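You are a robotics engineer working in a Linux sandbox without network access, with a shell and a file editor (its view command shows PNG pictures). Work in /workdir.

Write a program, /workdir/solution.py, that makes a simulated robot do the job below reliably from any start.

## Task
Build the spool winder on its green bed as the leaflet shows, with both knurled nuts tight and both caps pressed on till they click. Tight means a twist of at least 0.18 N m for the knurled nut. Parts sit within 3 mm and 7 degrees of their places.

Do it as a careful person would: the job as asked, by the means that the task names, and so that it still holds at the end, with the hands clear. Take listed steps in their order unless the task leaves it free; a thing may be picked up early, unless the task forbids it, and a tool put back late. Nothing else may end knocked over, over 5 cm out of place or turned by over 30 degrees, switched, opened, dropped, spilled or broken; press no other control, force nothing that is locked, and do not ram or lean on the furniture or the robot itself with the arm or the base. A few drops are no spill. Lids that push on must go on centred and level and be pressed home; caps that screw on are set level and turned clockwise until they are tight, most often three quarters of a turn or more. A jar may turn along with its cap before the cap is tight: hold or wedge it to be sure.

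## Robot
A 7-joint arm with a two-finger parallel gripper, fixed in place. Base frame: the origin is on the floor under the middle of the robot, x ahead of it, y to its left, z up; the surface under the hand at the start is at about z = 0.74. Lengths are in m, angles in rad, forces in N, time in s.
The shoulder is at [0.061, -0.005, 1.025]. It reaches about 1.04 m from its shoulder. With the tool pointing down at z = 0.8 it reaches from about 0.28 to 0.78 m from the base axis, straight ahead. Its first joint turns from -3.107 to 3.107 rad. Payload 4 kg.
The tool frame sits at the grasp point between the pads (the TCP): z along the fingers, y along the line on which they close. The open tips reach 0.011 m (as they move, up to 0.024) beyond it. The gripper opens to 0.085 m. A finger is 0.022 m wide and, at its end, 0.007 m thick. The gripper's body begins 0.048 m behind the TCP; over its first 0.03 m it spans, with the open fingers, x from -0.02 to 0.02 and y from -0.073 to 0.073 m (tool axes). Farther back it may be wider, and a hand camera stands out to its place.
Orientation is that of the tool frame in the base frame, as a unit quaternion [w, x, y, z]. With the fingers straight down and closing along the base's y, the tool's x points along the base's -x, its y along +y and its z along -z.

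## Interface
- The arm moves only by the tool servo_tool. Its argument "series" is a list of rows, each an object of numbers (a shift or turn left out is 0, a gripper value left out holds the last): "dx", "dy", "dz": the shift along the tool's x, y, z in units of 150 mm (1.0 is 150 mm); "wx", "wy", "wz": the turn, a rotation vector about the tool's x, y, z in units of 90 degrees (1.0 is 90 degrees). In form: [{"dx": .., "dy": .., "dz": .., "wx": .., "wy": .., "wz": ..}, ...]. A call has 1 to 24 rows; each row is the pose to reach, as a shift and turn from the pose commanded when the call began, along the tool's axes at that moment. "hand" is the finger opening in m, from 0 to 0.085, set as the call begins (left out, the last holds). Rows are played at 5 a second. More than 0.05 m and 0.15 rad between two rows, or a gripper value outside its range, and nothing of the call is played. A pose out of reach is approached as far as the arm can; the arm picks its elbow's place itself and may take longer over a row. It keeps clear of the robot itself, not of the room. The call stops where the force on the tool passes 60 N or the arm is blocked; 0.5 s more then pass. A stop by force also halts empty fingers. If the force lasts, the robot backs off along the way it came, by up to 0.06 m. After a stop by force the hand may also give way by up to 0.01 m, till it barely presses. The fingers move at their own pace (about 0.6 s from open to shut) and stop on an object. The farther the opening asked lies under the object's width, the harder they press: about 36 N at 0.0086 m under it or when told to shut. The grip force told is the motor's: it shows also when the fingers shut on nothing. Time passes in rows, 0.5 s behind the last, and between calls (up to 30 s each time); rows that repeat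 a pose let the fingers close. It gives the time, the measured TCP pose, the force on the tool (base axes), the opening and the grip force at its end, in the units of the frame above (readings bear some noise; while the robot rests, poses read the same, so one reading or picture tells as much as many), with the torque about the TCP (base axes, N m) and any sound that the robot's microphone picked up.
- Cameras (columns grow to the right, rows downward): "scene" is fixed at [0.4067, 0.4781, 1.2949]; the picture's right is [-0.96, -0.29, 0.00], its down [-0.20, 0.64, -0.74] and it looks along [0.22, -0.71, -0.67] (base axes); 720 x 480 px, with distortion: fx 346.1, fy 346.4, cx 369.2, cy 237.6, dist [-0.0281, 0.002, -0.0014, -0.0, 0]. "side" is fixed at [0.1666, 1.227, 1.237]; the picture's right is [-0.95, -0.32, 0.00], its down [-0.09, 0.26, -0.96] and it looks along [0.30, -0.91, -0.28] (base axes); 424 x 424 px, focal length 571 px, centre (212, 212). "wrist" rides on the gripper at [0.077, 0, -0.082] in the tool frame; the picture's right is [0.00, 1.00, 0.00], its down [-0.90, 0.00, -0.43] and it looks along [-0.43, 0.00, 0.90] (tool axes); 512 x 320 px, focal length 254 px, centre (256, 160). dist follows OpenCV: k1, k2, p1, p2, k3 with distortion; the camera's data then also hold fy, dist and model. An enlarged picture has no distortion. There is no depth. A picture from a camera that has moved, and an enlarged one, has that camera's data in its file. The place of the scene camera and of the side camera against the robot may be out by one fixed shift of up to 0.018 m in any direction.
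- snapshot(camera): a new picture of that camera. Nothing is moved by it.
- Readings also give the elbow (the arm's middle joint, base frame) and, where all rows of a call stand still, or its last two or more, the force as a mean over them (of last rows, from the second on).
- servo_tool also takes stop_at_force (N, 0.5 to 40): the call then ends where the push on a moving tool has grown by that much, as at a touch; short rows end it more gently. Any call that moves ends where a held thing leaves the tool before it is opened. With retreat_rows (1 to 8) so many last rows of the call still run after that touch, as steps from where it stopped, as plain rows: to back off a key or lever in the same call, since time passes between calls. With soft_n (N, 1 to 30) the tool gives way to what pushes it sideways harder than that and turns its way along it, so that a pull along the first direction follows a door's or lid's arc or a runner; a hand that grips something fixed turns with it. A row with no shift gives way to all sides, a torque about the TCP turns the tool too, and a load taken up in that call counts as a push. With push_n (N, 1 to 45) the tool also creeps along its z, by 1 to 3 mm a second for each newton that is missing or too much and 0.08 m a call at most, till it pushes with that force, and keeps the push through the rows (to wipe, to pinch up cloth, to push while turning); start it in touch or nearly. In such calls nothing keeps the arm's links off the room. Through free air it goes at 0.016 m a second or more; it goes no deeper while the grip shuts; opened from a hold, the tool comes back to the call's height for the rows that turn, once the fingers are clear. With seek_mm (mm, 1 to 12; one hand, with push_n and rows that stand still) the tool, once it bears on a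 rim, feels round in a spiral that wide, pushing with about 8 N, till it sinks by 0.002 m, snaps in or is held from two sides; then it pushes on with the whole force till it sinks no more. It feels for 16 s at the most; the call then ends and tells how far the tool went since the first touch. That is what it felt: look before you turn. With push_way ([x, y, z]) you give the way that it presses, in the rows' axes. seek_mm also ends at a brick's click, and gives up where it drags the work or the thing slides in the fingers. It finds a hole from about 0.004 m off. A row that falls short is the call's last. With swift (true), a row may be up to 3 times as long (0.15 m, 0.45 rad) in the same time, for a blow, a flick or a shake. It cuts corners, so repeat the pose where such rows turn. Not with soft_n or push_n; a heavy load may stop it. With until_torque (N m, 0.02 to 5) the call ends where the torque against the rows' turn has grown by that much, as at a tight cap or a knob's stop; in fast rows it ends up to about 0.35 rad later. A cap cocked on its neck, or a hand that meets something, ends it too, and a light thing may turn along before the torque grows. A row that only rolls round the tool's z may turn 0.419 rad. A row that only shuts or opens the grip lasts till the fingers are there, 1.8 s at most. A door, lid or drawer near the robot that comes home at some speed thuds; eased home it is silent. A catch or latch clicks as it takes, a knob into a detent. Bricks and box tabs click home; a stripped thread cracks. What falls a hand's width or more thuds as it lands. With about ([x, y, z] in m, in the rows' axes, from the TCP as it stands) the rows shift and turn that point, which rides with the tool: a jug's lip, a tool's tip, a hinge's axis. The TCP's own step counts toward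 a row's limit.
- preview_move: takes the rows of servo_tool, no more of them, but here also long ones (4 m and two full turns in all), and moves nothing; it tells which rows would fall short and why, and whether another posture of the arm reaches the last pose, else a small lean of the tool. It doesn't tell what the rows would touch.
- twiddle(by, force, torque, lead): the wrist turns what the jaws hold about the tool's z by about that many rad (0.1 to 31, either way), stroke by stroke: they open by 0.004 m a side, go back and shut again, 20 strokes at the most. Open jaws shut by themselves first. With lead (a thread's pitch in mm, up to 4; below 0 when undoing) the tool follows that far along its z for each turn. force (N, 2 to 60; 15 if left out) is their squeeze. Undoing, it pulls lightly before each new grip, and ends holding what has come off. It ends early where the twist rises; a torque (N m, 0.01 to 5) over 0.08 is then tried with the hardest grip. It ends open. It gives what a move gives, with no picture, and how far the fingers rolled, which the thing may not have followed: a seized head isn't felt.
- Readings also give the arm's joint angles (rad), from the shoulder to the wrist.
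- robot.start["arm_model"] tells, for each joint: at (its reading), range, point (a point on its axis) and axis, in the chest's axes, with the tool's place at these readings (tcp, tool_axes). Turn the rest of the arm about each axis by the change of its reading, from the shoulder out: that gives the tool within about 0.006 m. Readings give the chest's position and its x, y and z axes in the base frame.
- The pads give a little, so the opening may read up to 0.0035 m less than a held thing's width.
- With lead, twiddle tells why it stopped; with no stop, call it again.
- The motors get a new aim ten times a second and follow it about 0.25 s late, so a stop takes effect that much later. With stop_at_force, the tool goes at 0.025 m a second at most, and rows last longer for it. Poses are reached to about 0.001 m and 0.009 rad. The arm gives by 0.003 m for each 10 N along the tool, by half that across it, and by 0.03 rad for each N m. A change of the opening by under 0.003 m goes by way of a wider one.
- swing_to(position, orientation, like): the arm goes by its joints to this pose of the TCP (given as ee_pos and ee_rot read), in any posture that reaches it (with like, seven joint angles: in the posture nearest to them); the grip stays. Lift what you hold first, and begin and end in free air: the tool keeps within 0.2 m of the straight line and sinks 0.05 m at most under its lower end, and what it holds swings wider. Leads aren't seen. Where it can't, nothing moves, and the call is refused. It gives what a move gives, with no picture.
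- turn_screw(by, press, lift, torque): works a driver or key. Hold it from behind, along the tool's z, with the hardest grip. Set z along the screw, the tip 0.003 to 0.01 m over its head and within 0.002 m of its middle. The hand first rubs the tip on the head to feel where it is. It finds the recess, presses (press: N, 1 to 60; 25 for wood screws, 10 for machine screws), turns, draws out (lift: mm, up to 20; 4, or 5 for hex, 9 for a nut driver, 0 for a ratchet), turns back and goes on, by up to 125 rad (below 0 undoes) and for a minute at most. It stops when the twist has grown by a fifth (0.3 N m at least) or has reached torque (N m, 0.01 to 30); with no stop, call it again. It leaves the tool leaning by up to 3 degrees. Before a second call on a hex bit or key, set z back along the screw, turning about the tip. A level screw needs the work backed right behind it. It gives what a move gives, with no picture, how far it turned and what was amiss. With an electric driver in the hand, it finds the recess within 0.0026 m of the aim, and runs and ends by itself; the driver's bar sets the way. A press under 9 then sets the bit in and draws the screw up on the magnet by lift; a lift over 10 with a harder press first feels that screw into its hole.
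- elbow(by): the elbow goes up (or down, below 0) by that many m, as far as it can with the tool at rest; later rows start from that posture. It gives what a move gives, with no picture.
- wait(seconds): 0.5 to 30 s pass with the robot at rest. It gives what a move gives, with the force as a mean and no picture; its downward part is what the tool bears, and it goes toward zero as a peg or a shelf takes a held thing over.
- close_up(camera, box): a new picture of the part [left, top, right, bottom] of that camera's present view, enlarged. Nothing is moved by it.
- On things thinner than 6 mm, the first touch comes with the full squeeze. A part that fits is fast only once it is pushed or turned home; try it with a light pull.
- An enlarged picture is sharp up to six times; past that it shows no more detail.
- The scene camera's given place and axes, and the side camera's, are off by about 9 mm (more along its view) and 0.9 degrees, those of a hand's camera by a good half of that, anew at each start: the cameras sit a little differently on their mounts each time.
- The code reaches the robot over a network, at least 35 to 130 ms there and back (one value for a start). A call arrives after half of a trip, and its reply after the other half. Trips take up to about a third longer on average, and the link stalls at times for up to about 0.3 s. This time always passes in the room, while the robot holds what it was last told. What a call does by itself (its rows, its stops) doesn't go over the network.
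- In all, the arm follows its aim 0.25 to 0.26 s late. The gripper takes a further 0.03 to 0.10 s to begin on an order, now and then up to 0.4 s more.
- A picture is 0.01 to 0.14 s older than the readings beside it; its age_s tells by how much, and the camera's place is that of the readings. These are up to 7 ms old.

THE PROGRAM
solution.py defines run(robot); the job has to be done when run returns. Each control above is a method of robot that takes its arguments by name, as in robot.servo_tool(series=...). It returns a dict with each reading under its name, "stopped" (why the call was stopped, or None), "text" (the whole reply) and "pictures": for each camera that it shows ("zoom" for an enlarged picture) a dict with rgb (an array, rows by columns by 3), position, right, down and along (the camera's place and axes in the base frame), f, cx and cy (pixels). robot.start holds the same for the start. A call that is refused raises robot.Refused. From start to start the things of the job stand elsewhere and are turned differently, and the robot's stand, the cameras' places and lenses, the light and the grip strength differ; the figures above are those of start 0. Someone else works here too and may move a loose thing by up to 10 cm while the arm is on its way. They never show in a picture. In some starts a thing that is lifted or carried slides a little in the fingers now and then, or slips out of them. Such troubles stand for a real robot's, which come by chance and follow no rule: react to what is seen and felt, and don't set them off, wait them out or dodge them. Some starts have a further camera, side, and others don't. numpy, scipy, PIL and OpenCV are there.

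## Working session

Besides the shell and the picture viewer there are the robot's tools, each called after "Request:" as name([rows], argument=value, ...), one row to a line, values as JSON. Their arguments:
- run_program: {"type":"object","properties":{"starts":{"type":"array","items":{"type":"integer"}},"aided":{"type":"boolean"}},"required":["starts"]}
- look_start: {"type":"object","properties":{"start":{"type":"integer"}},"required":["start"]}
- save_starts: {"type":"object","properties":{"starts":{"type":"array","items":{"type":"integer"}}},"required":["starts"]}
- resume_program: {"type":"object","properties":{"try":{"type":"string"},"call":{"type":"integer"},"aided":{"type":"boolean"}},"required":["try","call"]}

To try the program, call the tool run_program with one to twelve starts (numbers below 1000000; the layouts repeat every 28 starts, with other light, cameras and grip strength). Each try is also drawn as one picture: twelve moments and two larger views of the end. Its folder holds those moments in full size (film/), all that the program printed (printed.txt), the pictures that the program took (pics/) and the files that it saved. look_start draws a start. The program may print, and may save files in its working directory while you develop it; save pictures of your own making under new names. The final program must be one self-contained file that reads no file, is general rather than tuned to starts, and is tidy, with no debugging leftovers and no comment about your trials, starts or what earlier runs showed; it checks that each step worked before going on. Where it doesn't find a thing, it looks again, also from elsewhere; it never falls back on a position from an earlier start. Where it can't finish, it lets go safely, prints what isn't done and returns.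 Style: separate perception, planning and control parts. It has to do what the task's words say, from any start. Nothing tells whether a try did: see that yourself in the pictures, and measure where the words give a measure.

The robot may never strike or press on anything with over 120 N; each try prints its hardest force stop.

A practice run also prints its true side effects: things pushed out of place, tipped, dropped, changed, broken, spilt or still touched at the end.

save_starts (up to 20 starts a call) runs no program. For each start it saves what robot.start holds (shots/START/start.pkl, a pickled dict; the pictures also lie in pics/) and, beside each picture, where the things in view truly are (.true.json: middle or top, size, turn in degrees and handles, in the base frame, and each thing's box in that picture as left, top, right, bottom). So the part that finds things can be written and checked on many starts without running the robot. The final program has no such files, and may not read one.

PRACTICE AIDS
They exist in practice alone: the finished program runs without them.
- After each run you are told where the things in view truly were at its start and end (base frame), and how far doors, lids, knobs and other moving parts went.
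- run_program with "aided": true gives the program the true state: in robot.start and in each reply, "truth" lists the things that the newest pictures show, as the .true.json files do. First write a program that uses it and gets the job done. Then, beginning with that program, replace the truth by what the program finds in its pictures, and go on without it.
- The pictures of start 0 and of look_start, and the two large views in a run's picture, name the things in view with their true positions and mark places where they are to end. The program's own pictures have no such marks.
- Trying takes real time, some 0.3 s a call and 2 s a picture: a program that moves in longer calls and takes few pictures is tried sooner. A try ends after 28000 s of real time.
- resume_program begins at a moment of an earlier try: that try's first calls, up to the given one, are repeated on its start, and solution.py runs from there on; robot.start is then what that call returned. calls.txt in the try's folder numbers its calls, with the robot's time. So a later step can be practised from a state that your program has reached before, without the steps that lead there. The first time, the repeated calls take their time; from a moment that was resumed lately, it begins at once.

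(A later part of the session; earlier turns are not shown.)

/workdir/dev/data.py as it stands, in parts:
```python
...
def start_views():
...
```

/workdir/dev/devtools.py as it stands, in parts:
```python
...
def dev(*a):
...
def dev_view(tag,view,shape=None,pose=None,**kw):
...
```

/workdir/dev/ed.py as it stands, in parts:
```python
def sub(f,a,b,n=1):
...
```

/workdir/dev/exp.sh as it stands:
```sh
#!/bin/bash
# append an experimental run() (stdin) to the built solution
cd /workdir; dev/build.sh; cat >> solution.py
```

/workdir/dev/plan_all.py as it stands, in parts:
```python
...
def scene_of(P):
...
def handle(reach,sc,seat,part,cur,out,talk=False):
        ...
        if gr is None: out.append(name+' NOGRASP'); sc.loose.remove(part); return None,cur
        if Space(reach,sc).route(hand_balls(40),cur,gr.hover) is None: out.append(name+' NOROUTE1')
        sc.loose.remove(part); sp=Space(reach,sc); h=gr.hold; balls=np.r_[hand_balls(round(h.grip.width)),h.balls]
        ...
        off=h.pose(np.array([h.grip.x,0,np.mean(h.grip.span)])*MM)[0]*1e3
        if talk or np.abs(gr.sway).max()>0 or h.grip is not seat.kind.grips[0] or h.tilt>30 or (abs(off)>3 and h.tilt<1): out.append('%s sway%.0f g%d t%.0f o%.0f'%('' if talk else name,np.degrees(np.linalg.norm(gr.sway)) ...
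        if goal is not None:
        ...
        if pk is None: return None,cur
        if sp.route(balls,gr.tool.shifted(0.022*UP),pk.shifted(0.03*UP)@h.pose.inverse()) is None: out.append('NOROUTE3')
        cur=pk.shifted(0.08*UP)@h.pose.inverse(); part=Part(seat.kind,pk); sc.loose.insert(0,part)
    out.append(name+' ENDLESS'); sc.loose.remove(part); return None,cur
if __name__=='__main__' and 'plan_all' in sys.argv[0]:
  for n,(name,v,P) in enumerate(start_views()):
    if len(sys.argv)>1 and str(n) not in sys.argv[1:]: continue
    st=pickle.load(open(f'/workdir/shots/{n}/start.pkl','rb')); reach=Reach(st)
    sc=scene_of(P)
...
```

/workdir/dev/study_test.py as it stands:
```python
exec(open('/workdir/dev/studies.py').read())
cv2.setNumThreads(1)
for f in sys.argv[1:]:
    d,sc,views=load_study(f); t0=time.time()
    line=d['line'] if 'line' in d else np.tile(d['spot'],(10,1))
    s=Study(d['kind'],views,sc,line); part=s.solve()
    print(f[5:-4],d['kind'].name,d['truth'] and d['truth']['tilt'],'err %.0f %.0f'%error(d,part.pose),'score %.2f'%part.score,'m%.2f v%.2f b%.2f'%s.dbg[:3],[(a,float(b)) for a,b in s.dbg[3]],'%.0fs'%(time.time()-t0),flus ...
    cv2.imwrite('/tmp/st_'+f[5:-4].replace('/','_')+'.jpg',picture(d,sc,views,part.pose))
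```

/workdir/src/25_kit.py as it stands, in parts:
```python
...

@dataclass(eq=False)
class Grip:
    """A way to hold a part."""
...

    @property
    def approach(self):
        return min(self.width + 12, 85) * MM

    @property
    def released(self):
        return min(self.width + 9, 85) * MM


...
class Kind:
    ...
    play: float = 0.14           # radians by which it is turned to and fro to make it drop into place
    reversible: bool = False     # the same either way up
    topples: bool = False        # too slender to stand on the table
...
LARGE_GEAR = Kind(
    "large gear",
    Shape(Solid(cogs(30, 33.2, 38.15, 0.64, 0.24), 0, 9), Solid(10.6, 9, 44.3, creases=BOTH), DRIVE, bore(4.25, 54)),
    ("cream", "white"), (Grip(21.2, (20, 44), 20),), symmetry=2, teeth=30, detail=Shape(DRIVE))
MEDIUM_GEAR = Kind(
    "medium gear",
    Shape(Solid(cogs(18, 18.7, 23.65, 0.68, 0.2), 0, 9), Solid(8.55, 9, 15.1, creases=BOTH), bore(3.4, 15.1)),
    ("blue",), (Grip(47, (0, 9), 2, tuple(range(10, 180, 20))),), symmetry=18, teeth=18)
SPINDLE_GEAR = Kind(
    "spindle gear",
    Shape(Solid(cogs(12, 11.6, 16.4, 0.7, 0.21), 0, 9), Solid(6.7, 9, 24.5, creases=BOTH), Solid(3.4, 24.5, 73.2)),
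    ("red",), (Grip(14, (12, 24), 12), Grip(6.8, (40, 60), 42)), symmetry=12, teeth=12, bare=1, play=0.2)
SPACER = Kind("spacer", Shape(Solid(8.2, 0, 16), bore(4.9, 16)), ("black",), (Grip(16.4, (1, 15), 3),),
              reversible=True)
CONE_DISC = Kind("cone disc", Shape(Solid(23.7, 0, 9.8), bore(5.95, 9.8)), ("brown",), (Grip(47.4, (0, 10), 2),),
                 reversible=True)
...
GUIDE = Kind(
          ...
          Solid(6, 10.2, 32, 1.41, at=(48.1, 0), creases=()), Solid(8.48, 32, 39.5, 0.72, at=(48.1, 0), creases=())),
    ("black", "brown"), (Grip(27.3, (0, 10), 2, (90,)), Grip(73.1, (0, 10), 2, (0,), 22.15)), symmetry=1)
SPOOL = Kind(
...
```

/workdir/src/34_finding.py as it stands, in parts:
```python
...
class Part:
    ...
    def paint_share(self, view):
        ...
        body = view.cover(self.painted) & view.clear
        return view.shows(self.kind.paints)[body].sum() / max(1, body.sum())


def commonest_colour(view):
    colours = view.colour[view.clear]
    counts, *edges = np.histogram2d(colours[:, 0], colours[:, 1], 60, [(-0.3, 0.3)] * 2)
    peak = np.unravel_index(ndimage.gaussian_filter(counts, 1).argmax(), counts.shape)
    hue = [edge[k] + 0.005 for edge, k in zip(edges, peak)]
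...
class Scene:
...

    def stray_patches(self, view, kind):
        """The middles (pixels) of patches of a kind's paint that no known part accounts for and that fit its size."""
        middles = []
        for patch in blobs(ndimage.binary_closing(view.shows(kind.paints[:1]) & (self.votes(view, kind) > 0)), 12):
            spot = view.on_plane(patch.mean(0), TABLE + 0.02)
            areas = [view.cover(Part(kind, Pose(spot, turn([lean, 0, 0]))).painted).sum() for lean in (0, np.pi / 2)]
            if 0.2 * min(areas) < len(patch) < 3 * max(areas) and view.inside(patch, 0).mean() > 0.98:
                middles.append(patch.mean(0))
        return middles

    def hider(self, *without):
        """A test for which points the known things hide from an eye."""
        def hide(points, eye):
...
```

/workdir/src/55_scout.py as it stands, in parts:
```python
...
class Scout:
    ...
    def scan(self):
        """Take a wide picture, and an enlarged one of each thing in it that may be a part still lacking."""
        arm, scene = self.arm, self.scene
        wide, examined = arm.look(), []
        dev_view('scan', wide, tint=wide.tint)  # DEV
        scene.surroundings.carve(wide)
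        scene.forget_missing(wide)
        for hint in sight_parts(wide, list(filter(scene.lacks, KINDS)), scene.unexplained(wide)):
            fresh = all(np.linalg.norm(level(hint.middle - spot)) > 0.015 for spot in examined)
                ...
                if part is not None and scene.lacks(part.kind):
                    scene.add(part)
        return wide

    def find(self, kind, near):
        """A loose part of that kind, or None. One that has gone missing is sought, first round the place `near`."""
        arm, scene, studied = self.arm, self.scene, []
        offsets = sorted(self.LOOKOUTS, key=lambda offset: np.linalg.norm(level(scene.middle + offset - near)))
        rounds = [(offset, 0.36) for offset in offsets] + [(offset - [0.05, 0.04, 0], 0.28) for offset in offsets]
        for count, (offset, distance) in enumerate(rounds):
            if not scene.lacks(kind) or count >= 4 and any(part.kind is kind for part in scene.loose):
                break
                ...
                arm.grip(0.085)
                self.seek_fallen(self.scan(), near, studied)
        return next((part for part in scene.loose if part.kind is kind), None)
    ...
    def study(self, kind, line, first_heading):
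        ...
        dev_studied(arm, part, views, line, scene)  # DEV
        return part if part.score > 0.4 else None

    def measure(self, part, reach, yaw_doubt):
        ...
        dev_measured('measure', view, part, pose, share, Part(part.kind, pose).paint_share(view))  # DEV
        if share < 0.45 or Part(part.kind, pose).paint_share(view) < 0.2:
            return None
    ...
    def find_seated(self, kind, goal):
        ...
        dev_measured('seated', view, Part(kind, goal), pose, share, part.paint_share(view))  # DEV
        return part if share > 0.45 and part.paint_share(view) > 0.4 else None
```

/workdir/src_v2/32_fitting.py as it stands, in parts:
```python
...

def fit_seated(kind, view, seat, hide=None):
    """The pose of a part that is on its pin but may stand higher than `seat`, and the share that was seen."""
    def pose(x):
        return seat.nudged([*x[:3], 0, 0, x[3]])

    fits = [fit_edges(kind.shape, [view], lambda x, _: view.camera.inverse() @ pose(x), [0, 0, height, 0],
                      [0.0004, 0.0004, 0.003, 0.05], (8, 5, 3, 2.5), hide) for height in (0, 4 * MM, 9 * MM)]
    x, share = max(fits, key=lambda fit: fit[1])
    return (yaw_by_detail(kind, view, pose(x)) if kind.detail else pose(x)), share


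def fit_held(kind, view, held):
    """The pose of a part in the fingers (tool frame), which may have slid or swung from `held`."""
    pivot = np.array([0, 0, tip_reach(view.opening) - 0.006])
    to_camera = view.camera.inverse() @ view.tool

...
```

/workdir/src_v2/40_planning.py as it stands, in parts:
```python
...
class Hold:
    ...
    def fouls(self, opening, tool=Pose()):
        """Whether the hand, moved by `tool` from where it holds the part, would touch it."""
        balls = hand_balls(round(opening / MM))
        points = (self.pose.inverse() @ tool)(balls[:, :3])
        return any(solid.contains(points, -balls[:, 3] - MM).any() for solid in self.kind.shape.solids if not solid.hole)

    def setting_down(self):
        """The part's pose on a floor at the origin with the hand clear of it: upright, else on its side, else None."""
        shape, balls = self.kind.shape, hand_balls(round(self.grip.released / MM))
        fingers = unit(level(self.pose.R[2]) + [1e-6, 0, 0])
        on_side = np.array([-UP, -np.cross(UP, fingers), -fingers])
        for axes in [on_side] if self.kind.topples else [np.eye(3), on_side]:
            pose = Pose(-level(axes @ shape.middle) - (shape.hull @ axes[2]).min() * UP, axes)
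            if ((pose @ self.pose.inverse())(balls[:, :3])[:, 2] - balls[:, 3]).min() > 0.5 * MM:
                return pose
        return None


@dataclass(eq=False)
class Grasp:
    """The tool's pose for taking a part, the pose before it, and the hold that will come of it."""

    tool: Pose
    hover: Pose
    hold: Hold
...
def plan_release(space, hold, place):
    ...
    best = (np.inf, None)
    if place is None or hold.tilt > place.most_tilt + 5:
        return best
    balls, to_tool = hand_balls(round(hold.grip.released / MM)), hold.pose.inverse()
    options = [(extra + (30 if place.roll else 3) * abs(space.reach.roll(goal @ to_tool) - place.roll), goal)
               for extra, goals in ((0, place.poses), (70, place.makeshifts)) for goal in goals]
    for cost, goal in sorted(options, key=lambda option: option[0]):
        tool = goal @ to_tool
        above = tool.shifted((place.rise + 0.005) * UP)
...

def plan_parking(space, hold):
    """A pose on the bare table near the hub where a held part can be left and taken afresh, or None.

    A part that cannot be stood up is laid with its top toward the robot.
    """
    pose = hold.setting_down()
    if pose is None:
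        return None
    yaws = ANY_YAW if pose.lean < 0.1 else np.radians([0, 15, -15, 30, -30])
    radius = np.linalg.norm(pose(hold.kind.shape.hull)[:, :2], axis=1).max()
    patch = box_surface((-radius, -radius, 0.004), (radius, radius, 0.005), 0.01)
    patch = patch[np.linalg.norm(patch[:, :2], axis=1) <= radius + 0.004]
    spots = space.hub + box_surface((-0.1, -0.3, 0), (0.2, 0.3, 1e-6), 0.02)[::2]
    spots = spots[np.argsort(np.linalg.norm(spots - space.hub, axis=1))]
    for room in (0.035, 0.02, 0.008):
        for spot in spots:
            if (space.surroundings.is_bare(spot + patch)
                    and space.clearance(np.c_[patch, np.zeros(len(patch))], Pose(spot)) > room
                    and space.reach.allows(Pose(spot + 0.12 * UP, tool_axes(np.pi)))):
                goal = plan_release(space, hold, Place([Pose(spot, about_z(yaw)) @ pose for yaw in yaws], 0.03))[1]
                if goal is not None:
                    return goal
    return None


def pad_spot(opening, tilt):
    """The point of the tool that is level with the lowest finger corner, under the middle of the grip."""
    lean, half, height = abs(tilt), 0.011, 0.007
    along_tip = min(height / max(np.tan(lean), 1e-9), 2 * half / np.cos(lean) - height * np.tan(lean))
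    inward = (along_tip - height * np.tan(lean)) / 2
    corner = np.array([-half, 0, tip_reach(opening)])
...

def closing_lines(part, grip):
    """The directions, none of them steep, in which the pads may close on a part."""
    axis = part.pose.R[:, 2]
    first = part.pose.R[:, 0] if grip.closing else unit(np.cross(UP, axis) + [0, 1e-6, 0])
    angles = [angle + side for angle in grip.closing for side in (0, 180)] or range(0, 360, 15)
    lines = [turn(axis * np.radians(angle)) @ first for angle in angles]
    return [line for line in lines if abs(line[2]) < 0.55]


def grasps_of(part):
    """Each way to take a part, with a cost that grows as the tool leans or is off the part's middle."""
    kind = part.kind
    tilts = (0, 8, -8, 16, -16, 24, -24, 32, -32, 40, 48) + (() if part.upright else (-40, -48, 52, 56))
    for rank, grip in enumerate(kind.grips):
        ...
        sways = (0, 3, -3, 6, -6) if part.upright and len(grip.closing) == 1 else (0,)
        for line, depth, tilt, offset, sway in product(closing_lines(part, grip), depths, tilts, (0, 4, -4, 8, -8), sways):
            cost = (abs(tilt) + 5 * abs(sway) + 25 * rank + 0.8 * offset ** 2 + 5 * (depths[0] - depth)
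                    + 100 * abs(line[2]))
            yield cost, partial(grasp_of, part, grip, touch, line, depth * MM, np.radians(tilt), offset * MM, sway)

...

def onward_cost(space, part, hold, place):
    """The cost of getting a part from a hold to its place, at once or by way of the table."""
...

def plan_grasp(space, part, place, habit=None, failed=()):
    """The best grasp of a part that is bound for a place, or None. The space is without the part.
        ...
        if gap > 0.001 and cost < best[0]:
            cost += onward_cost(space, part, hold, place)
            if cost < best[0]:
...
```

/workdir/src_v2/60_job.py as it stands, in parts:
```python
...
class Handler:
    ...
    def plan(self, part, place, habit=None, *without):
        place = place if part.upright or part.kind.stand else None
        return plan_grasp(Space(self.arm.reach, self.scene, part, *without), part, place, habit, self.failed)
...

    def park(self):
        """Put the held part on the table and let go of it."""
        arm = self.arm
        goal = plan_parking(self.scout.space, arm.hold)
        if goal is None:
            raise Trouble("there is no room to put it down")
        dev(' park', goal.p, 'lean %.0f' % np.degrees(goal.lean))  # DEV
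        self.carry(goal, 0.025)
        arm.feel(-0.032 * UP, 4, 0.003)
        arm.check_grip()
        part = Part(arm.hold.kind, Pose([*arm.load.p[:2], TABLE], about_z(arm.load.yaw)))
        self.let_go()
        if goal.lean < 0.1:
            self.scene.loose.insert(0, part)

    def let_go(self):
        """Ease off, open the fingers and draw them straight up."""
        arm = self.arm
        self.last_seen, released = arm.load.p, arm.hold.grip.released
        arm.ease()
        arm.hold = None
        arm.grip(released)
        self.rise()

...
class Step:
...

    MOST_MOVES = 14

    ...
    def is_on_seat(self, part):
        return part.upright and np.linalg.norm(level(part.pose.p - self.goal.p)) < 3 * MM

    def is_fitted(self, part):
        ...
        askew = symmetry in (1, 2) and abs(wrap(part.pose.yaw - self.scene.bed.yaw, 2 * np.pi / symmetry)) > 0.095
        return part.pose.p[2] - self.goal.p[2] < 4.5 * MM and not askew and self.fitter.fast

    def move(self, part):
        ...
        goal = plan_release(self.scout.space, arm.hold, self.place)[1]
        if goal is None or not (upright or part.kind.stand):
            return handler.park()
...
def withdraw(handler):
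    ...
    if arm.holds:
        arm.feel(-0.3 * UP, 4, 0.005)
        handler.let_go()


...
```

```bash
cd /workdir; cat > /tmp/e5.py <<'EOF'
exec(open('/workdir/dev/ed.py').read())
# kit
sub('25_kit.py','''    reversible: bool = False ''','''    sag: float = 0.0             # radians by which it tips on its seat till it is capped
    reversible: bool = False ''')
sub('25_kit.py','''    @property
    def painted(self):
        return [s for''','''    @property
    def steady(self):
        """The lean from which it safely rocks back onto its foot."""
        return 0.55 * np.arctan2(np.abs(self.shape.solids[0].rim).max(0).min(), self.shape.middle[2])

    @property
    def painted(self):
        return [s for''')
sub('25_kit.py','''Grip(73.1, (0, 10), 2, (0,), 22.15)), symmetry=1)''','''Grip(73.1, (0, 10), 2, (0,), 22.15)), symmetry=1,
    sag=0.11)''')
sub('25_kit.py','''(Grip(21.2, (20, 44), 20),), symmetry=2, teeth=30, detail''','''(Grip(21.2, (20, 44), 20), Grip(76.2, (0, 9), 2, tuple(range(6, 180, 12)))),
    symmetry=2, teeth=30, detail''')
# seated fit
between('32_fitting.py','def fit_seated','def fit_held','''def fit_seated(kind, view, seat, hide=None):
    """The pose of a part that is on its pin but may stand higher than `seat`, and the share that was seen."""
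    def fit(height, sag):
        def place(x, _):
            return view.camera.inverse() @ seat.nudged([*x[:3], 0, 0, x[3]]) @ Pose(R=turn([0, sag, 0]))

        slack = 0.0004 + 0.01 * sag
        return fit_edges(kind.shape, [view], place, [0, 0, height, 0], [slack, slack, 0.003, 0.05], (8, 5, 3, 2.5), hide)

    x, share = max((fit(height * MM, sag) for height in (0, 4, 9) for sag in {0.0, kind.sag}), key=lambda fit: fit[1])
    pose = seat.nudged([*x[:3], 0, 0, x[3]])
    return (yaw_by_detail(kind, view, pose) if kind.detail else pose), share


''')
sub('34_finding.py','''        return view.shows(self.kind.paints)[body].sum() / max(1, body.sum())
''','''        return view.shows(self.kind.paints)[body].sum() / max(1, body.sum())

    def shows_in(self, view, edge_share):
        """Whether a picture bears the part out, by its paint and by the share of its outline that lies on edges."""
        paint = self.paint_share(view)
        return paint > 0.2 and 2 * edge_share + paint > 1.55
''')
between('34_finding.py','    def stray_patches','    def hider','''    def stray_patches(self, view, kind):
        """The middles (pixels) of patches of a kind's paint that no known thing accounts for and that fit its size."""
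        middles = []
        for patch in blobs(ndimage.binary_closing(ndimage.binary_opening(self.votes(view, kind) > 0, np.ones((2, 2)))), 12):
            spot = view.on_plane(patch.mean(0), TABLE + 0.02)
            areas = [view.cover(Part(kind, Pose(spot, turn([lean, 0, 0]))).painted).sum() for lean in (0, np.pi / 2)]
            if (0.2 * min(areas) < len(patch) < 3 * max(areas) and view.inside(patch, 0).mean() > 0.98
                    and self.surroundings.distance(spot[None] + 0.1 * UP)[0] > 0):
                middles.append(patch.mean(0))
        return middles

''')
# planning
between('40_planning.py','    def setting_down(self)','@dataclass(eq=False)\nclass Grasp','''    def setting_down(self):
        """The part's pose on a floor at the origin, with the hand clear of the floor.

        It stands if it can; else it leans, toward -x, so that it will rock upright; else it lies.
        """
        kind, balls = self.kind, hand_balls(round(self.grip.released / MM))
        fingers = unit(level(self.pose.R[2] + 1e-3 * self.pose.R[0]))
        on_side = np.array([-UP, -np.cross(UP, fingers), -fingers])
        tilt = np.radians(self.tilt)
        for lean in [*np.linspace(0, kind.steady, 0 if kind.topples else 4), np.pi / 2, tilt]:
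            axes = turn([0, np.pi / 2 - lean, 0]) @ on_side
            pose = Pose(-level(axes @ kind.shape.middle) - (kind.shape.hull @ axes[2]).min() * UP, axes)
            if abs(tilt - lean) < 1 and ((pose @ self.pose.inverse())(balls[:, :3])[:, 2] - balls[:, 3]).min() > 0.5 * MM:
                break
        return pose


''')
between('40_planning.py','def plan_parking','def pad_spot','''def plan_parking(space, hold):
    """A pose on the bare table near the hub where a held part can be left and taken afresh, or None.

    A part that cannot be stood up is laid crosswise, with room for the hand to come at it from its top end.
    """
    pose = hold.setting_down()
    corners, lying = pose(hold.kind.shape.hull), pose.lean > 1
    patch = box_surface((*corners.min(0)[:2], 0.004), (*corners.max(0)[:2], 0.005), 0.01)
    balls = np.c_[patch, np.zeros(len(patch))]
    yaws = np.radians([90, -90, 65, -65, 115, -115]) if lying else ANY_YAW
    next_tool = Pose([-0.015, 0, 0.025], tool_axes(np.pi, np.radians(52 * lying)))
    spots = space.hub + box_surface((-0.1, -0.3, 0), (0.2, 0.3, 1e-6), 0.02)[::2]
    spots = spots[np.argsort(np.linalg.norm(spots - space.hub, axis=1))]

    def suits(frame, room):
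        return (space.surroundings.is_bare(frame(patch)) and space.clearance(balls, frame) > room
                and all(space.reach.allows((frame @ next_tool).shifted(height * UP)) for height in (0, 0.07))
                and (not lying or room < 0.01 or space.clearance(hand_balls(45), frame @ next_tool) > 0.005))

    for room in (0.035, 0.02, 0.008):
        for spot in spots:
            if space.clearance(np.array([[0, 0, 0.004, 0]]), Pose(spot)) > room:
                frames = [Pose(spot, about_z(yaw)) for yaw in yaws]
                goal = plan_release(space, hold, Place([frame @ pose for frame in frames if suits(frame, room)], 0.03))[1]
                if goal is not None:
                    return goal
    return None


''')
between('40_planning.py','def closing_lines','def grasps_of','''def closing_lines(part, grip):
    """The directions, none of them steep, in which the pads may close on a part, each with its cost."""
    axis = part.pose.R[:, 2]
    first = part.pose.R[:, 0] if grip.closing else unit(np.cross(UP, axis) + [0, 1e-6, 0])
    angles = [angle + side for angle in grip.closing for side in (0, 180)] or range(0, 360, 15)
    lines = [(turn(axis * np.radians(angle)) @ first, 0) for angle in angles]
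    if len(grip.closing) == 1 and abs(lines[0][0][2]) > 0.1:
        lines += [(turn(unit(np.cross(line, level(line))) * min(abs(np.arcsin(line[2])), np.radians(most))) @ line, 2 * most)
                  for line, _ in lines for most in (12, 24, 36)]
    return [(line, cost + 100 * abs(line[2])) for line, cost in lines if abs(line[2]) < 0.55]


''')
between('40_planning.py','        for line, depth, tilt, offset, sway in product','            yield cost','''        for (line, cost), depth, tilt, offset, sway in product(closing_lines(part, grip), depths, tilts,
                                                               (0, 4, -4, 8, -8), sways):
            cost += abs(tilt) + 5 * abs(sway) + 25 * rank + 0.8 * offset ** 2 + 5 * (depths[0] - depth)
''')
between('40_planning.py','def onward_cost','def plan_grasp','''def parking_cost(hold):
    """The cost of going by way of the table; it grows with the lean in which the part is left there."""
    return (200 if hold.kind.stand else 60) + 200 * hold.setting_down().lean


''')
sub('40_planning.py','''        balls = hand_balls(round(opening / MM))
        gap = space.clearance(balls, grasp.tool)
''','''        if place is None or hold.tilt > place.most_tilt + 5:
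            cost, detour = cost + parking_cost(hold), 0
        else:
            detour = parking_cost(hold)
        balls = hand_balls(round(opening / MM))
        gap = space.clearance(balls, grasp.tool) if cost < best[0] else 0
''')
sub('40_planning.py','cost += onward_cost(space, part, hold, place)','cost += min(detour, plan_release(space, hold, place)[0])')
# scout
between('55_scout.py','        arm, scene = self.arm, self.scene\n        wide, examined','        for hint in sight_parts','''        arm, scene = self.arm, self.scene
        wide, examined = self.overview(), []
''')
sub('55_scout.py','''                    scene.add(part)
        return wide
''','''                    scene.add(part)

    def overview(self):
        """Take a wide picture, and note the free space that it shows and the parts that it shows to be gone."""
        wide = self.arm.look()
        dev_view('scan', wide, tint=wide.tint)  # DEV
        self.scene.surroundings.carve(wide)
        self.scene.forget_missing(wide)
        return wide
''')
sub('55_scout.py','self.seek_fallen(self.scan(), near, studied)','self.seek_fallen(self.overview(), near, studied)')
sub('55_scout.py','part.score > 0.4 else None','part.score > 0.45 else None')
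sub('55_scout.py','if share < 0.45 or Part(part.kind, pose).paint_share(view) < 0.2:','if not Part(part.kind, pose).shows_in(view, share):')
sub('55_scout.py','part if share > 0.45 and part.paint_share(view) > 0.4 else None','part if part.shows_in(view, share) else None')
# job
sub('60_job.py','place if part.upright or part.kind.stand else None','place if part.upright or part.kind.topples else None')
sub('60_job.py','not (upright or part.kind.stand)','not (upright or part.kind.topples)')
between('60_job.py','    def park(self)','    def let_go','''    def park(self):
        """Put the held part on the table, or if there is no room on whatever is under it, and let go of it."""
        arm, space, kind = self.arm, self.scout.space, self.arm.hold.kind
        goal = plan_parking(space, arm.hold)
        dev(' park', goal and goal.p, goal and 'lean %.0f' % np.degrees(goal.lean))  # DEV
        if goal is None or not arm.can_travel(space, goal.shifted(0.03 * UP) @ arm.hold.pose.inverse()):
            return self.set_down()
        self.carry(goal, 0.025)
        arm.feel(-0.034 * UP, 4, 0.003)
        arm.check_grip()
        part = Part(kind, Pose([*arm.load.p[:2], TABLE], about_z(arm.load.yaw)))
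        stands = arm.load.lean < 0.1
        self.let_go()
        if stands and not kind.topples:
            self.scene.loose.insert(0, part)

    def set_down(self):
        """Lower the held part straight down till it touches, and let go of it."""
        arm = self.arm
        arm.feel((TABLE - 0.005 - arm.load(arm.hold.kind.shape.hull)[:, 2].min()) * UP, 4, 0.005)
        self.let_go()

''')
sub('60_job.py','''        arm.feel(-0.3 * UP, 4, 0.005)
        handler.let_go()
''','''        handler.set_down()
''')
sub('60_job.py','MOST_MOVES = 14','MOST_MOVES = 20')
sub('60_job.py','return part.upright and np.linalg.norm(level(part.pose.p - self.goal.p)) < 3 * MM','return part.pose.lean < 0.05 + part.kind.sag and np.linalg.norm(level(part.pose.p - self.goal.p)) < 3 * MM')
sub('60_job.py','< 4.5 * MM and not askew','< 3.5 * MM and not askew')
EOF
python3 /tmp/e5.py; dev/build.sh; cat > dev/plan_fallen.py <<'EOF'
exec(open('/workdir/dev/plan_all.py').read().split("if __name__")[0])
def rest(kind,axes,xy,z=TABLE):
    return Pose([*xy,z-(kind.shape.hull@axes[2]).min()],axes)
LEANS={LARGE_GEAR:[125],MEDIUM_GEAR:[90,160,180],SPINDLE_GEAR:[101],SPACER:[90],CONE_DISC:[25,90],BRIDGE:[0.1,-20,-41],NUT:[90,180],GUIDE:[90],CRANK:[150,-105],SPOOL:[90],CONE:[96],CRANK_CAP:[90,180],SPOOL_CAP:[90,180]}
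rng=np.random.default_rng(int(sys.argv[1]))
ALL=list(start_views())
for kind in [k for i,k in enumerate(KINDS) if i%2==int(sys.argv[1])%2]:
  for lean in LEANS[kind]:
   for rep in range(2):
    n=rng.integers(28); name,v,P=ALL[n]
    st=pickle.load(open(f'/workdir/shots/{n}/start.pkl','rb')); reach=Reach(st); sc=scene_of(P)
    for seat in LEAFLET:
        part=next((p for p in sc.loose if p.kind is seat.kind),None)
        if part: sc.loose.remove(part)
        if seat.kind is kind: break
        sc.built.append(Part(seat.kind,place_of(seat,sc).poses[0]))
    axes=about_z(rng.uniform(0,6.3))@(turn([0,np.radians(lean),0]) if lean>0 else turn([np.radians(lean),0,0]))
    for _ in range(500):
        pose=rest(kind,axes,sc.middle[:2]+rng.uniform(-1,1,2)*[0.16,0.25]); sk=pose(kind.shape.skin)+[0,0,0.001]
        if Space(reach,sc).clearance(np.c_[sk,np.zeros(len(sk))],Pose())>0.004 and Space(reach,sc).clearance(np.c_[sk-pose.p,np.zeros(len(sk))],Pose(pose.p))>0.004: break
    part=Part(kind,settled(kind,pose)); sc.loose.insert(0,part); place=place_of(seat,sc); out=[]; t0=time.time()
    for it in range(6):
        pl=place if part.upright or kind.topples else None
        gr=plan_grasp(Space(reach,sc,part),part,pl)
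        if gr is None: out.append('NOGRASP'); break
        if Space(reach,sc).route(hand_balls(40),Pose(sc.middle+[0,0,0.3],tool_axes(np.pi)),gr.hover) is None: out.append('NOROUTE1')
        sc.loose.remove(part); sp=Space(reach,sc); h=gr.hold; balls=np.r_[hand_balls(round(h.grip.width)),h.balls]
        out.append('g%d t%.0f'%(kind.grips.index(h.grip),h.tilt))
        if plan_release(sp,h,pl)[1] is not None: break
        pk=plan_parking(sp,h)
        if pk is None: out.append('NOPARK'); break
        out.append('park%.0f'%np.degrees(pk.lean))
        if sp.route(balls,gr.tool.shifted(0.022*UP),pk.shifted(0.03*UP)@h.pose.inverse()) is None: out.append('NOROUTE3')
        if pk.lean<1: pk=Pose([*pk.p[:2],TABLE],about_z(pk.yaw))
        part=Part(kind,pk); sc.loose.insert(0,part)
    else: out.append('ENDLESS')
    print(kind.name,lean,n,'%.0fs'%(time.time()-t0),' '.join(out),flush=True)
EOF
export OMP_NUM_THREADS=1; (timeout 570 python3 dev/plan_fallen.py 0 > /tmp/pf0.txt 2>&1 & timeout 570 python3 dev/plan_fallen.py 1 > /tmp/pf1.txt 2>&1; wait); cat /tmp/pf0.txt /tmp/pf1.txt
```

```text
large gear 125 23 6s g1 t85 park30 g0 t0
large gear 125 17 4s g0 t77 park20 g0 t0
spindle gear 101 15 4s g1 t53 park0 g0 t0
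spindle gear 101 0 5s g1 t69 park13 g0 t0
cone disc 25 0 5s g0 t1 park0 g0 t0
cone disc 25 18 6s g0 t1 park0 g0 t0
cone disc 90 16 5s g0 t58 park14 g0 t0
cone disc 90 20 5s g0 t66 park14 g0 t0
knurled nut 90 7 2s g0 t66 park9 g0 t0
knurled nut 90 6 3s g0 t74 park19 g0 t0
knurled nut 180 2 7s g0 t140 park90 g0 t66 park9 g0 t0
knurled nut 180 1 5s g0 t140 park90 g0 t66 park9 g0 t0
crank handle 150 15 1s g0 t142 park90 g0 t58 park6 g0 t0
crank handle 150 11 2s g0 t142 park90 g0 t58 park6 g0 t0
crank handle -105 21 1s g1 t105 park90 g1 t66 park13 g0 t0
crank handle -105 26 2s g1 t105 park90 g1 t66 park13 g0 t0
silk cone 96 5 2s g0 t56 park0 g0 t0
silk cone 96 13 2s g0 t104 park90 g0 t50 park0 g0 t0
spool cap 90 3 1s NOGRASP
spool cap 90 20 3s g0 t106 park90 g0 t74 park18 g0 t0
spool cap 180 10 6s g0 t140 park90 g0 t74 park18 g0 t0
spool cap 180 4 6s g0 t140 park90 g0 t74 park18 g0 t0
medium gear 90 13 4s g0 t66 park13 g0 t0
medium gear 90 14 3s g0 t66 park13 g0 t0
medium gear 160 7 6s g0 t145 park90 g0 t66 park13 g0 t0
medium gear 160 11 5s g0 t145 park90 g0 t66 park13 g0 t0
medium gear 180 0 7s g0 t140 park90 g0 t66 park13 g0 t0
medium gear 180 21 6s g0 t140 park90 g0 t66 park13 g0 t0
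spacer 90 9 11s g0 t82 park25 g0 t0
spacer 90 27 9s g0 t74 park17 g0 t0
gear bridge 0.1 11 0s g0 t0
gear bridge 0.1 1 0s g0 t0
gear bridge -20 24 4s g0 t12 park14 g0 t0
gear bridge -20 21 4s g0 t12 park14 g0 t0
gear bridge -41 0 4s g0 t39 park14 g0 t0
gear bridge -41 17 5s g0 t39 park14 g0 t0
thread guide 90 10 1s g0 t66 park66 g0 t50
thread guide 90 7 2s g0 t82 park82 g0 t50
bare spool 90 8 2s g0 t58 park7 g0 t0
bare spool 90 24 1s g0 t66 park13 g0 t0
crank cap 90 15 2s g0 t74 park20 g0 t0
crank cap 90 21 2s g0 t74 park20 g0 t0
crank cap 180 22 7s g0 t140 park90 g0 t74 park20 g0 t0
crank cap 180 4 6s g0 t140 park90 g0 t74 park20 g0 t0
```

```bash
cd /workdir; cat > /tmp/e6.py <<'EOF'
exec(open('/workdir/dev/ed.py').read())
between('40_planning.py','def parking_cost','def plan_grasp','''def parking_cost(hold):
    """The cost of going by way of the table; it grows with the lean in which the part is left, most if it will topple."""
    kind, lean = hold.kind, hold.setting_down().lean
    will_topple = (kind.topples or lean > kind.steady + 0.01) and abs(lean - np.pi / 2) > 0.01
    return (200 if kind.stand else 60) + 200 * lean + 300 * will_topple


''')
EOF
python3 /tmp/e6.py; python3 - <<'EOF'
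import json
names=["large gear","medium gear","spindle gear","spacer","cone disc","gear bridge","knurled nut","thread guide","crank handle","bare spool","silk cone","crank cap","spool cap"]
json.dump({"drop":{n:[0.3,1.0] for n in names},"moves":10},open('/workdir/dev/hook.json','w'))
EOF
dev/exp.sh < dev/drop_run.py
```

```text
(no output)
```

Request:
run_program(starts=[4,5,6,11], aided=true)

```text
start 4: the program ran to its end; ended at 4254 s after 1814 calls; force stops 0; side effects: none; picture: runs/025_start4/film.png
truly, at the start (base frame, m): large gear middle [0.524, 0.429, 0.767], turned 112.0 degrees; medium gear middle [0.656, 0.322, 0.748], turned -103.0 degrees; spindle gear middle [0.302, 0.241, 0.777], turned -94.0 degrees; gear bridge middle [0.69, 0.13, 0.756], turned -90.0 degrees; spacer middle [0.419, -0.198, 0.748], turned 43.0 degrees; spacer middle [0.735, 0.004, 0.748], turned 92.0 degrees; crank handle middle [0.645, 0.45, 0.76], turned 46.0 degrees; bare spool middle [0.386, -0.114, 0.76], turned 17.0 degrees; thread guide middle [0.69, -0.155, 0.774], turned -90.0 degrees; cone disc middle [0.662, -0.232, 0.745], turned -162.0 degrees; silk cone middle [0.674, -0.062, 0.777], turned -62.0 degrees; knurled nut middle [0.594, -0.13, 0.747], turned 129.0 degrees; knurled nut middle [0.52, -0.086, 0.747], turned -18.0 degrees; crank cap middle [0.388, 0.111, 0.747], turned 43.0 degrees; spool cap middle [0.741, 0.127, 0.747], turned -137.0 degrees
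truly, at the end (base frame, m): large gear middle [0.53, 0.185, 0.779], turned 92.0 degrees; medium gear middle [0.53, 0.127, 0.76], turned 81.0 degrees; spindle gear middle [0.53, 0.091, 0.789], turned -30.0 degrees; gear bridge middle [0.53, 0.139, 0.771], turned -89.0 degrees; spacer middle [0.419, -0.198, 0.748], turned 43.0 degrees; spacer middle [0.636, 0.151, 0.748], turned -174.0 degrees; crank handle middle [0.53, 0.162, 0.816], turned -89.0 degrees; bare spool middle [0.53, 0.09, 0.798], turned 113.0 degrees; thread guide middle [0.597, 0.119, 0.786], turned -91.0 degrees; cone disc middle [0.591, 0.049, 0.757], turned 179.0 degrees; silk cone middle [0.59, 0.049, 0.799], turned -30.0 degrees; knurled nut middle [0.53, 0.236, 0.783], turned -104.0 degrees; knurled nut middle [0.53, 0.042, 0.781], turned 28.0 degrees; crank cap middle [0.53, 0.185, 0.814], turned 48.0 degrees; spool cap middle [0.576, 0.098, 0.759], turned 178.0 degrees; spool winder leaflet middle [0.879, 0.13, 0.873], turned -90.0 degrees
large gear: it is not in the fingers
medium gear: it is not in the fingers
spindle gear: it is not in the fingers
spacer: it is not in the fingers
spacer: there is no room to grasp it
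spacer: there is no room to grasp it
spacer: there is no room to grasp it
spacer: there is no room to grasp it
spacer: there is no room to grasp it
spacer: there is no room to grasp it
spacer: there is no room to grasp it
spacer: there is no room to grasp it
spacer: there is no room to grasp it
spacer: there is no room to grasp it
spacer: there is no room to grasp it
spacer: there is no room to grasp it
spacer: there is no room to grasp it
spacer: there is no room to grasp it
spacer: there is no room to grasp it
spacer: there is no room to grasp it
spacer: there is no room to grasp it
spacer: there is no room to grasp it
spacer: there is no room to grasp it
cone disc: it is not in the fingers
gear bridge: it is not in the fingers
knurled nut: it is not in the fingers
thread guide: it is not in the fingers
crank handle: it is not in the fingers
bare spool: it is not in the fingers
silk cone: it is not in the fingers
crank cap: it is not in the fingers
crank cap: it is no longer where it was
crank cap: it is not in the fingers
spool cap: it is not in the fingers
spool cap: there is no room to grasp it
spool cap: there is no room to grasp it
spool cap: it is no longer where it was
spool cap: there is no room to grasp it
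spool cap: there is no room to grasp it
spool cap: there is no room to grasp it
spool cap: there is no room to grasp it
spool cap: there is no room to grasp it
spool cap: there is no room to grasp it

start 5: the program ran to its end; ended at 3089 s after 1189 calls; force stops 0; side effects: none; picture: runs/025_start5/film.png
truly, at the start (base frame, m): large gear middle [0.5, 0.405, 0.767], turned 69.0 degrees; medium gear middle [0.656, 0.286, 0.748], turned -147.0 degrees; spindle gear middle [0.575, 0.294, 0.777], turned -177.0 degrees; gear bridge middle [0.74, 0.08, 0.756], turned -90.0 degrees; spacer middle [0.453, -0.168, 0.748], turned -126.0 degrees; spacer middle [0.42, 0.045, 0.748], turned 122.0 degrees; crank handle middle [0.487, 0.24, 0.76], turned -12.0 degrees; bare spool middle [0.498, -0.039, 0.76], turned -4.0 degrees; thread guide middle [0.74, -0.205, 0.774], turned -90.0 degrees; cone disc middle [0.38, -0.154, 0.745], turned 6.0 degrees; silk cone middle [0.799, -0.211, 0.777], turned 173.0 degrees; knurled nut middle [0.749, -0.086, 0.747], turned -28.0 degrees; knurled nut middle [0.792, -0.033, 0.747], turned 70.0 degrees; crank cap middle [0.774, 0.273, 0.747], turned -76.0 degrees; spool cap middle [0.693, -0.076, 0.747], turned -95.0 degrees
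truly, at the end (base frame, m): large gear middle [0.58, 0.135, 0.779], turned 91.0 degrees; medium gear middle [0.58, 0.077, 0.76], turned -20.0 degrees; spindle gear middle [0.58, 0.041, 0.789], turned -91.0 degrees; gear bridge middle [0.74, 0.08, 0.756], turned -90.0 degrees; spacer middle [0.58, 0.187, 0.76], turned -82.0 degrees; spacer middle [0.579, -0.008, 0.76], turned 72.0 degrees; crank handle middle [0.487, 0.24, 0.76], turned -12.0 degrees; bare spool middle [0.498, -0.039, 0.76], turned -4.0 degrees; thread guide middle [0.722, -0.149, 0.772], turned -90.0 degrees; cone disc middle [0.642, -0.001, 0.757], turned 28.0 degrees; silk cone middle [0.799, -0.211, 0.777], turned 173.0 degrees; knurled nut middle [0.58, 0.186, 0.783], turned -146.0 degrees; knurled nut middle [0.58, -0.008, 0.783], turned 49.0 degrees; crank cap middle [0.774, 0.273, 0.747], turned -76.0 degrees; spool cap middle [0.693, -0.076, 0.747], turned -95.0 degrees; spool winder leaflet middle [0.923, 0.063, 0.873], turned -91.0 degrees
large gear: it is no longer where it was
large gear: it is not in the fingers
medium gear: it is not in the fingers
spindle gear: it is not in the fingers
spacer: it is not in the fingers
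cone disc: it is not in the fingers
gear bridge: there is no room to grasp it
gear bridge: it is no longer where it was
gear bridge: it is not in the fingers
gear bridge: it is not in the fingers
gear bridge: it is no longer where it was
gear bridge: there is no room to grasp it
gear bridge: it is no longer where it was
gear bridge: it is no longer where it was
gear bridge: it is no longer where it was
gear bridge: there is no room to grasp it
knurled nut: it is not in the fingers
knurled nut: it is not in the fingers
thread guide: it is not in the fingers

start 6: the program ran to its end; ended at 3251 s after 1446 calls; force stops 0; side effects: none; picture: runs/025_start6/film.png
truly, at the start (base frame, m): large gear middle [0.509, 0.269, 0.767], turned 94.0 degrees; medium gear middle [0.727, 0.357, 0.748], turned 48.0 degrees; spindle gear middle [0.659, 0.277, 0.777], turned -42.0 degrees; gear bridge middle [0.74, 0.08, 0.756], turned -90.0 degrees; spacer middle [0.789, -0.043, 0.748], turned 143.0 degrees; spacer middle [0.677, -0.181, 0.748], turned 125.0 degrees; crank handle middle [0.583, 0.355, 0.76], turned 154.0 degrees; bare spool middle [0.726, -0.103, 0.76], turned -1.0 degrees; thread guide middle [0.74, -0.205, 0.774], turned -90.0 degrees; cone disc middle [0.851, -0.236, 0.745], turned -77.0 degrees; silk cone middle [0.639, -0.262, 0.777], turned 19.0 degrees; knurled nut middle [0.601, -0.195, 0.747], turned -130.0 degrees; knurled nut middle [0.602, -0.127, 0.747], turned 2.0 degrees; crank cap middle [0.484, 0.113, 0.747], turned -36.0 degrees; spool cap middle [0.426, 0.039, 0.747], turned 90.0 degrees; floss card middle [0.559, 0.497, 0.763], turned -90.0 degrees
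truly, at the end (base frame, m): large gear middle [0.58, 0.135, 0.779], turned -90.0 degrees; medium gear middle [0.58, 0.077, 0.76], turned 101.0 degrees; spindle gear middle [0.58, 0.041, 0.789], turned 61.0 degrees; gear bridge middle [0.579, 0.088, 0.772], turned -90.0 degrees; spacer middle [0.58, 0.186, 0.76], turned 0.0 degrees; spacer middle [0.579, -0.008, 0.76], turned 176.0 degrees; crank handle middle [0.579, 0.112, 0.816], turned -90.0 degrees; bare spool middle [0.579, 0.04, 0.798], turned -1.0 degrees; thread guide middle [0.618, 0.107, 0.759], turned -25.0 degrees; cone disc middle [0.64, -0.002, 0.757], turned -56.0 degrees; silk cone middle [0.642, -0.003, 0.799], turned 57.0 degrees; knurled nut middle [0.58, 0.186, 0.783], turned 68.0 degrees; knurled nut middle [0.58, -0.008, 0.783], turned -48.0 degrees; crank cap middle [0.58, 0.135, 0.814], turned -28.0 degrees; spool cap middle [0.58, 0.041, 0.826], turned 83.0 degrees; spool winder leaflet middle [0.932, 0.069, 0.873], turned -90.0 degrees
large gear: it is not in the fingers
medium gear: the robot refused servo_tool: row 1 steps farther than a row can; nothing moved
spindle gear: it is not in the fingers
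spacer: it is not in the fingers
cone disc: it is not in the fingers
gear bridge: it is not in the fingers
knurled nut: the robot refused servo_tool: row 1 steps farther than a row can; nothing moved
knurled nut: it is not in the fingers
thread guide: it is not in the fingers
thread guide: there is no room to grasp it
thread guide: there is no room to grasp it
thread guide: there is no room to grasp it
thread guide: there is no room to grasp it
thread guide: there is no room to grasp it
thread guide: there is no room to grasp it
thread guide: there is no room to grasp it
thread guide: there is no room to grasp it
thread guide: there is no room to grasp it
crank handle: it is not in the fingers
bare spool: it is not in the fingers
silk cone: it is no longer where it was
silk cone: it is not in the fingers
crank cap: it is not in the fingers
spool cap: it is not in the fingers

start 11: the program ran to its end; ended at 4245 s after 1844 calls; force stops 0; side effects: none; picture: runs/025_start11/film.png
truly, at the start (base frame, m): large gear middle [0.517, 0.408, 0.767], turned 124.0 degrees; medium gear middle [0.575, 0.307, 0.748], turned -84.0 degrees; spindle gear middle [0.718, 0.411, 0.777], turned 125.0 degrees; gear bridge middle [0.69, 0.133, 0.756], turned -93.0 degrees; spacer middle [0.573, -0.167, 0.748], turned 136.0 degrees; spacer middle [0.632, -0.099, 0.748], turned -26.0 degrees; crank handle middle [0.655, 0.3, 0.76], turned 90.0 degrees; bare spool middle [0.379, -0.012, 0.76], turned -108.0 degrees; thread guide middle [0.69, -0.155, 0.774], turned -90.0 degrees; cone disc middle [0.678, -0.039, 0.745], turned 111.0 degrees; silk cone middle [0.382, 0.159, 0.777], turned 163.0 degrees; knurled nut middle [0.339, -0.154, 0.747],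 turned -141.0 degrees; knurled nut middle [0.441, 0.247, 0.747], turned 59.0 degrees; crank cap middle [0.423, 0.084, 0.747], turned -73.0 degrees; spool cap middle [0.741, 0.138, 0.747], turned 61.0 degrees
truly, at the end (base frame, m): large gear middle [0.53, 0.185, 0.779], turned 90.0 degrees; medium gear middle [0.53, 0.128, 0.76], turned -60.0 degrees; spindle gear middle [0.53, 0.091, 0.789], turned -122.0 degrees; gear bridge middle [0.531, 0.139, 0.772], turned -90.0 degrees; spacer middle [0.53, 0.236, 0.76], turned -65.0 degrees; spacer middle [0.53, 0.043, 0.76], turned 24.0 degrees; crank handle middle [0.573, 0.344, 0.748], turned 116.0 degrees; bare spool middle [0.53, 0.091, 0.798], turned -4.0 degrees; thread guide middle [0.577, 0.095, 0.758], turned 164.0 degrees; cone disc middle [0.591, 0.049, 0.757], turned 25.0 degrees; silk cone middle [0.592, 0.049, 0.799], turned 126.0 degrees; knurled nut middle [0.53, 0.236, 0.783], turned 58.0 degrees; knurled nut middle [0.53, 0.042, 0.783], turned 178.0 degrees; crank cap middle [0.53, 0.185, 0.814], turned 136.0 degrees; spool cap middle [0.53, 0.091, 0.826], turned 4.0 degrees; spool winder leaflet middle [0.872, 0.123, 0.873], turned -92.0 degrees
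large gear: it is not in the fingers
medium gear: it is not in the fingers
spindle gear: it is not in the fingers
spacer: it is not in the fingers
cone disc: it is not in the fingers
gear bridge: it is not in the fingers
knurled nut: it is not in the fingers
thread guide: it is not in the fingers
thread guide: there is no room to grasp it
thread guide: there is no room to grasp it
thread guide: there is no room to grasp it
thread guide: there is no room to grasp it
thread guide: there is no room to grasp it
thread guide: there is no room to grasp it
thread guide: there is no room to grasp it
thread guide: there is no room to grasp it
thread guide: there is no room to grasp it
crank handle: it is not in the fingers
bare spool: it is not in the fingers
silk cone: it is not in the fingers
crank cap: it is not in the fingers
spool cap: it is not in the fingers
```

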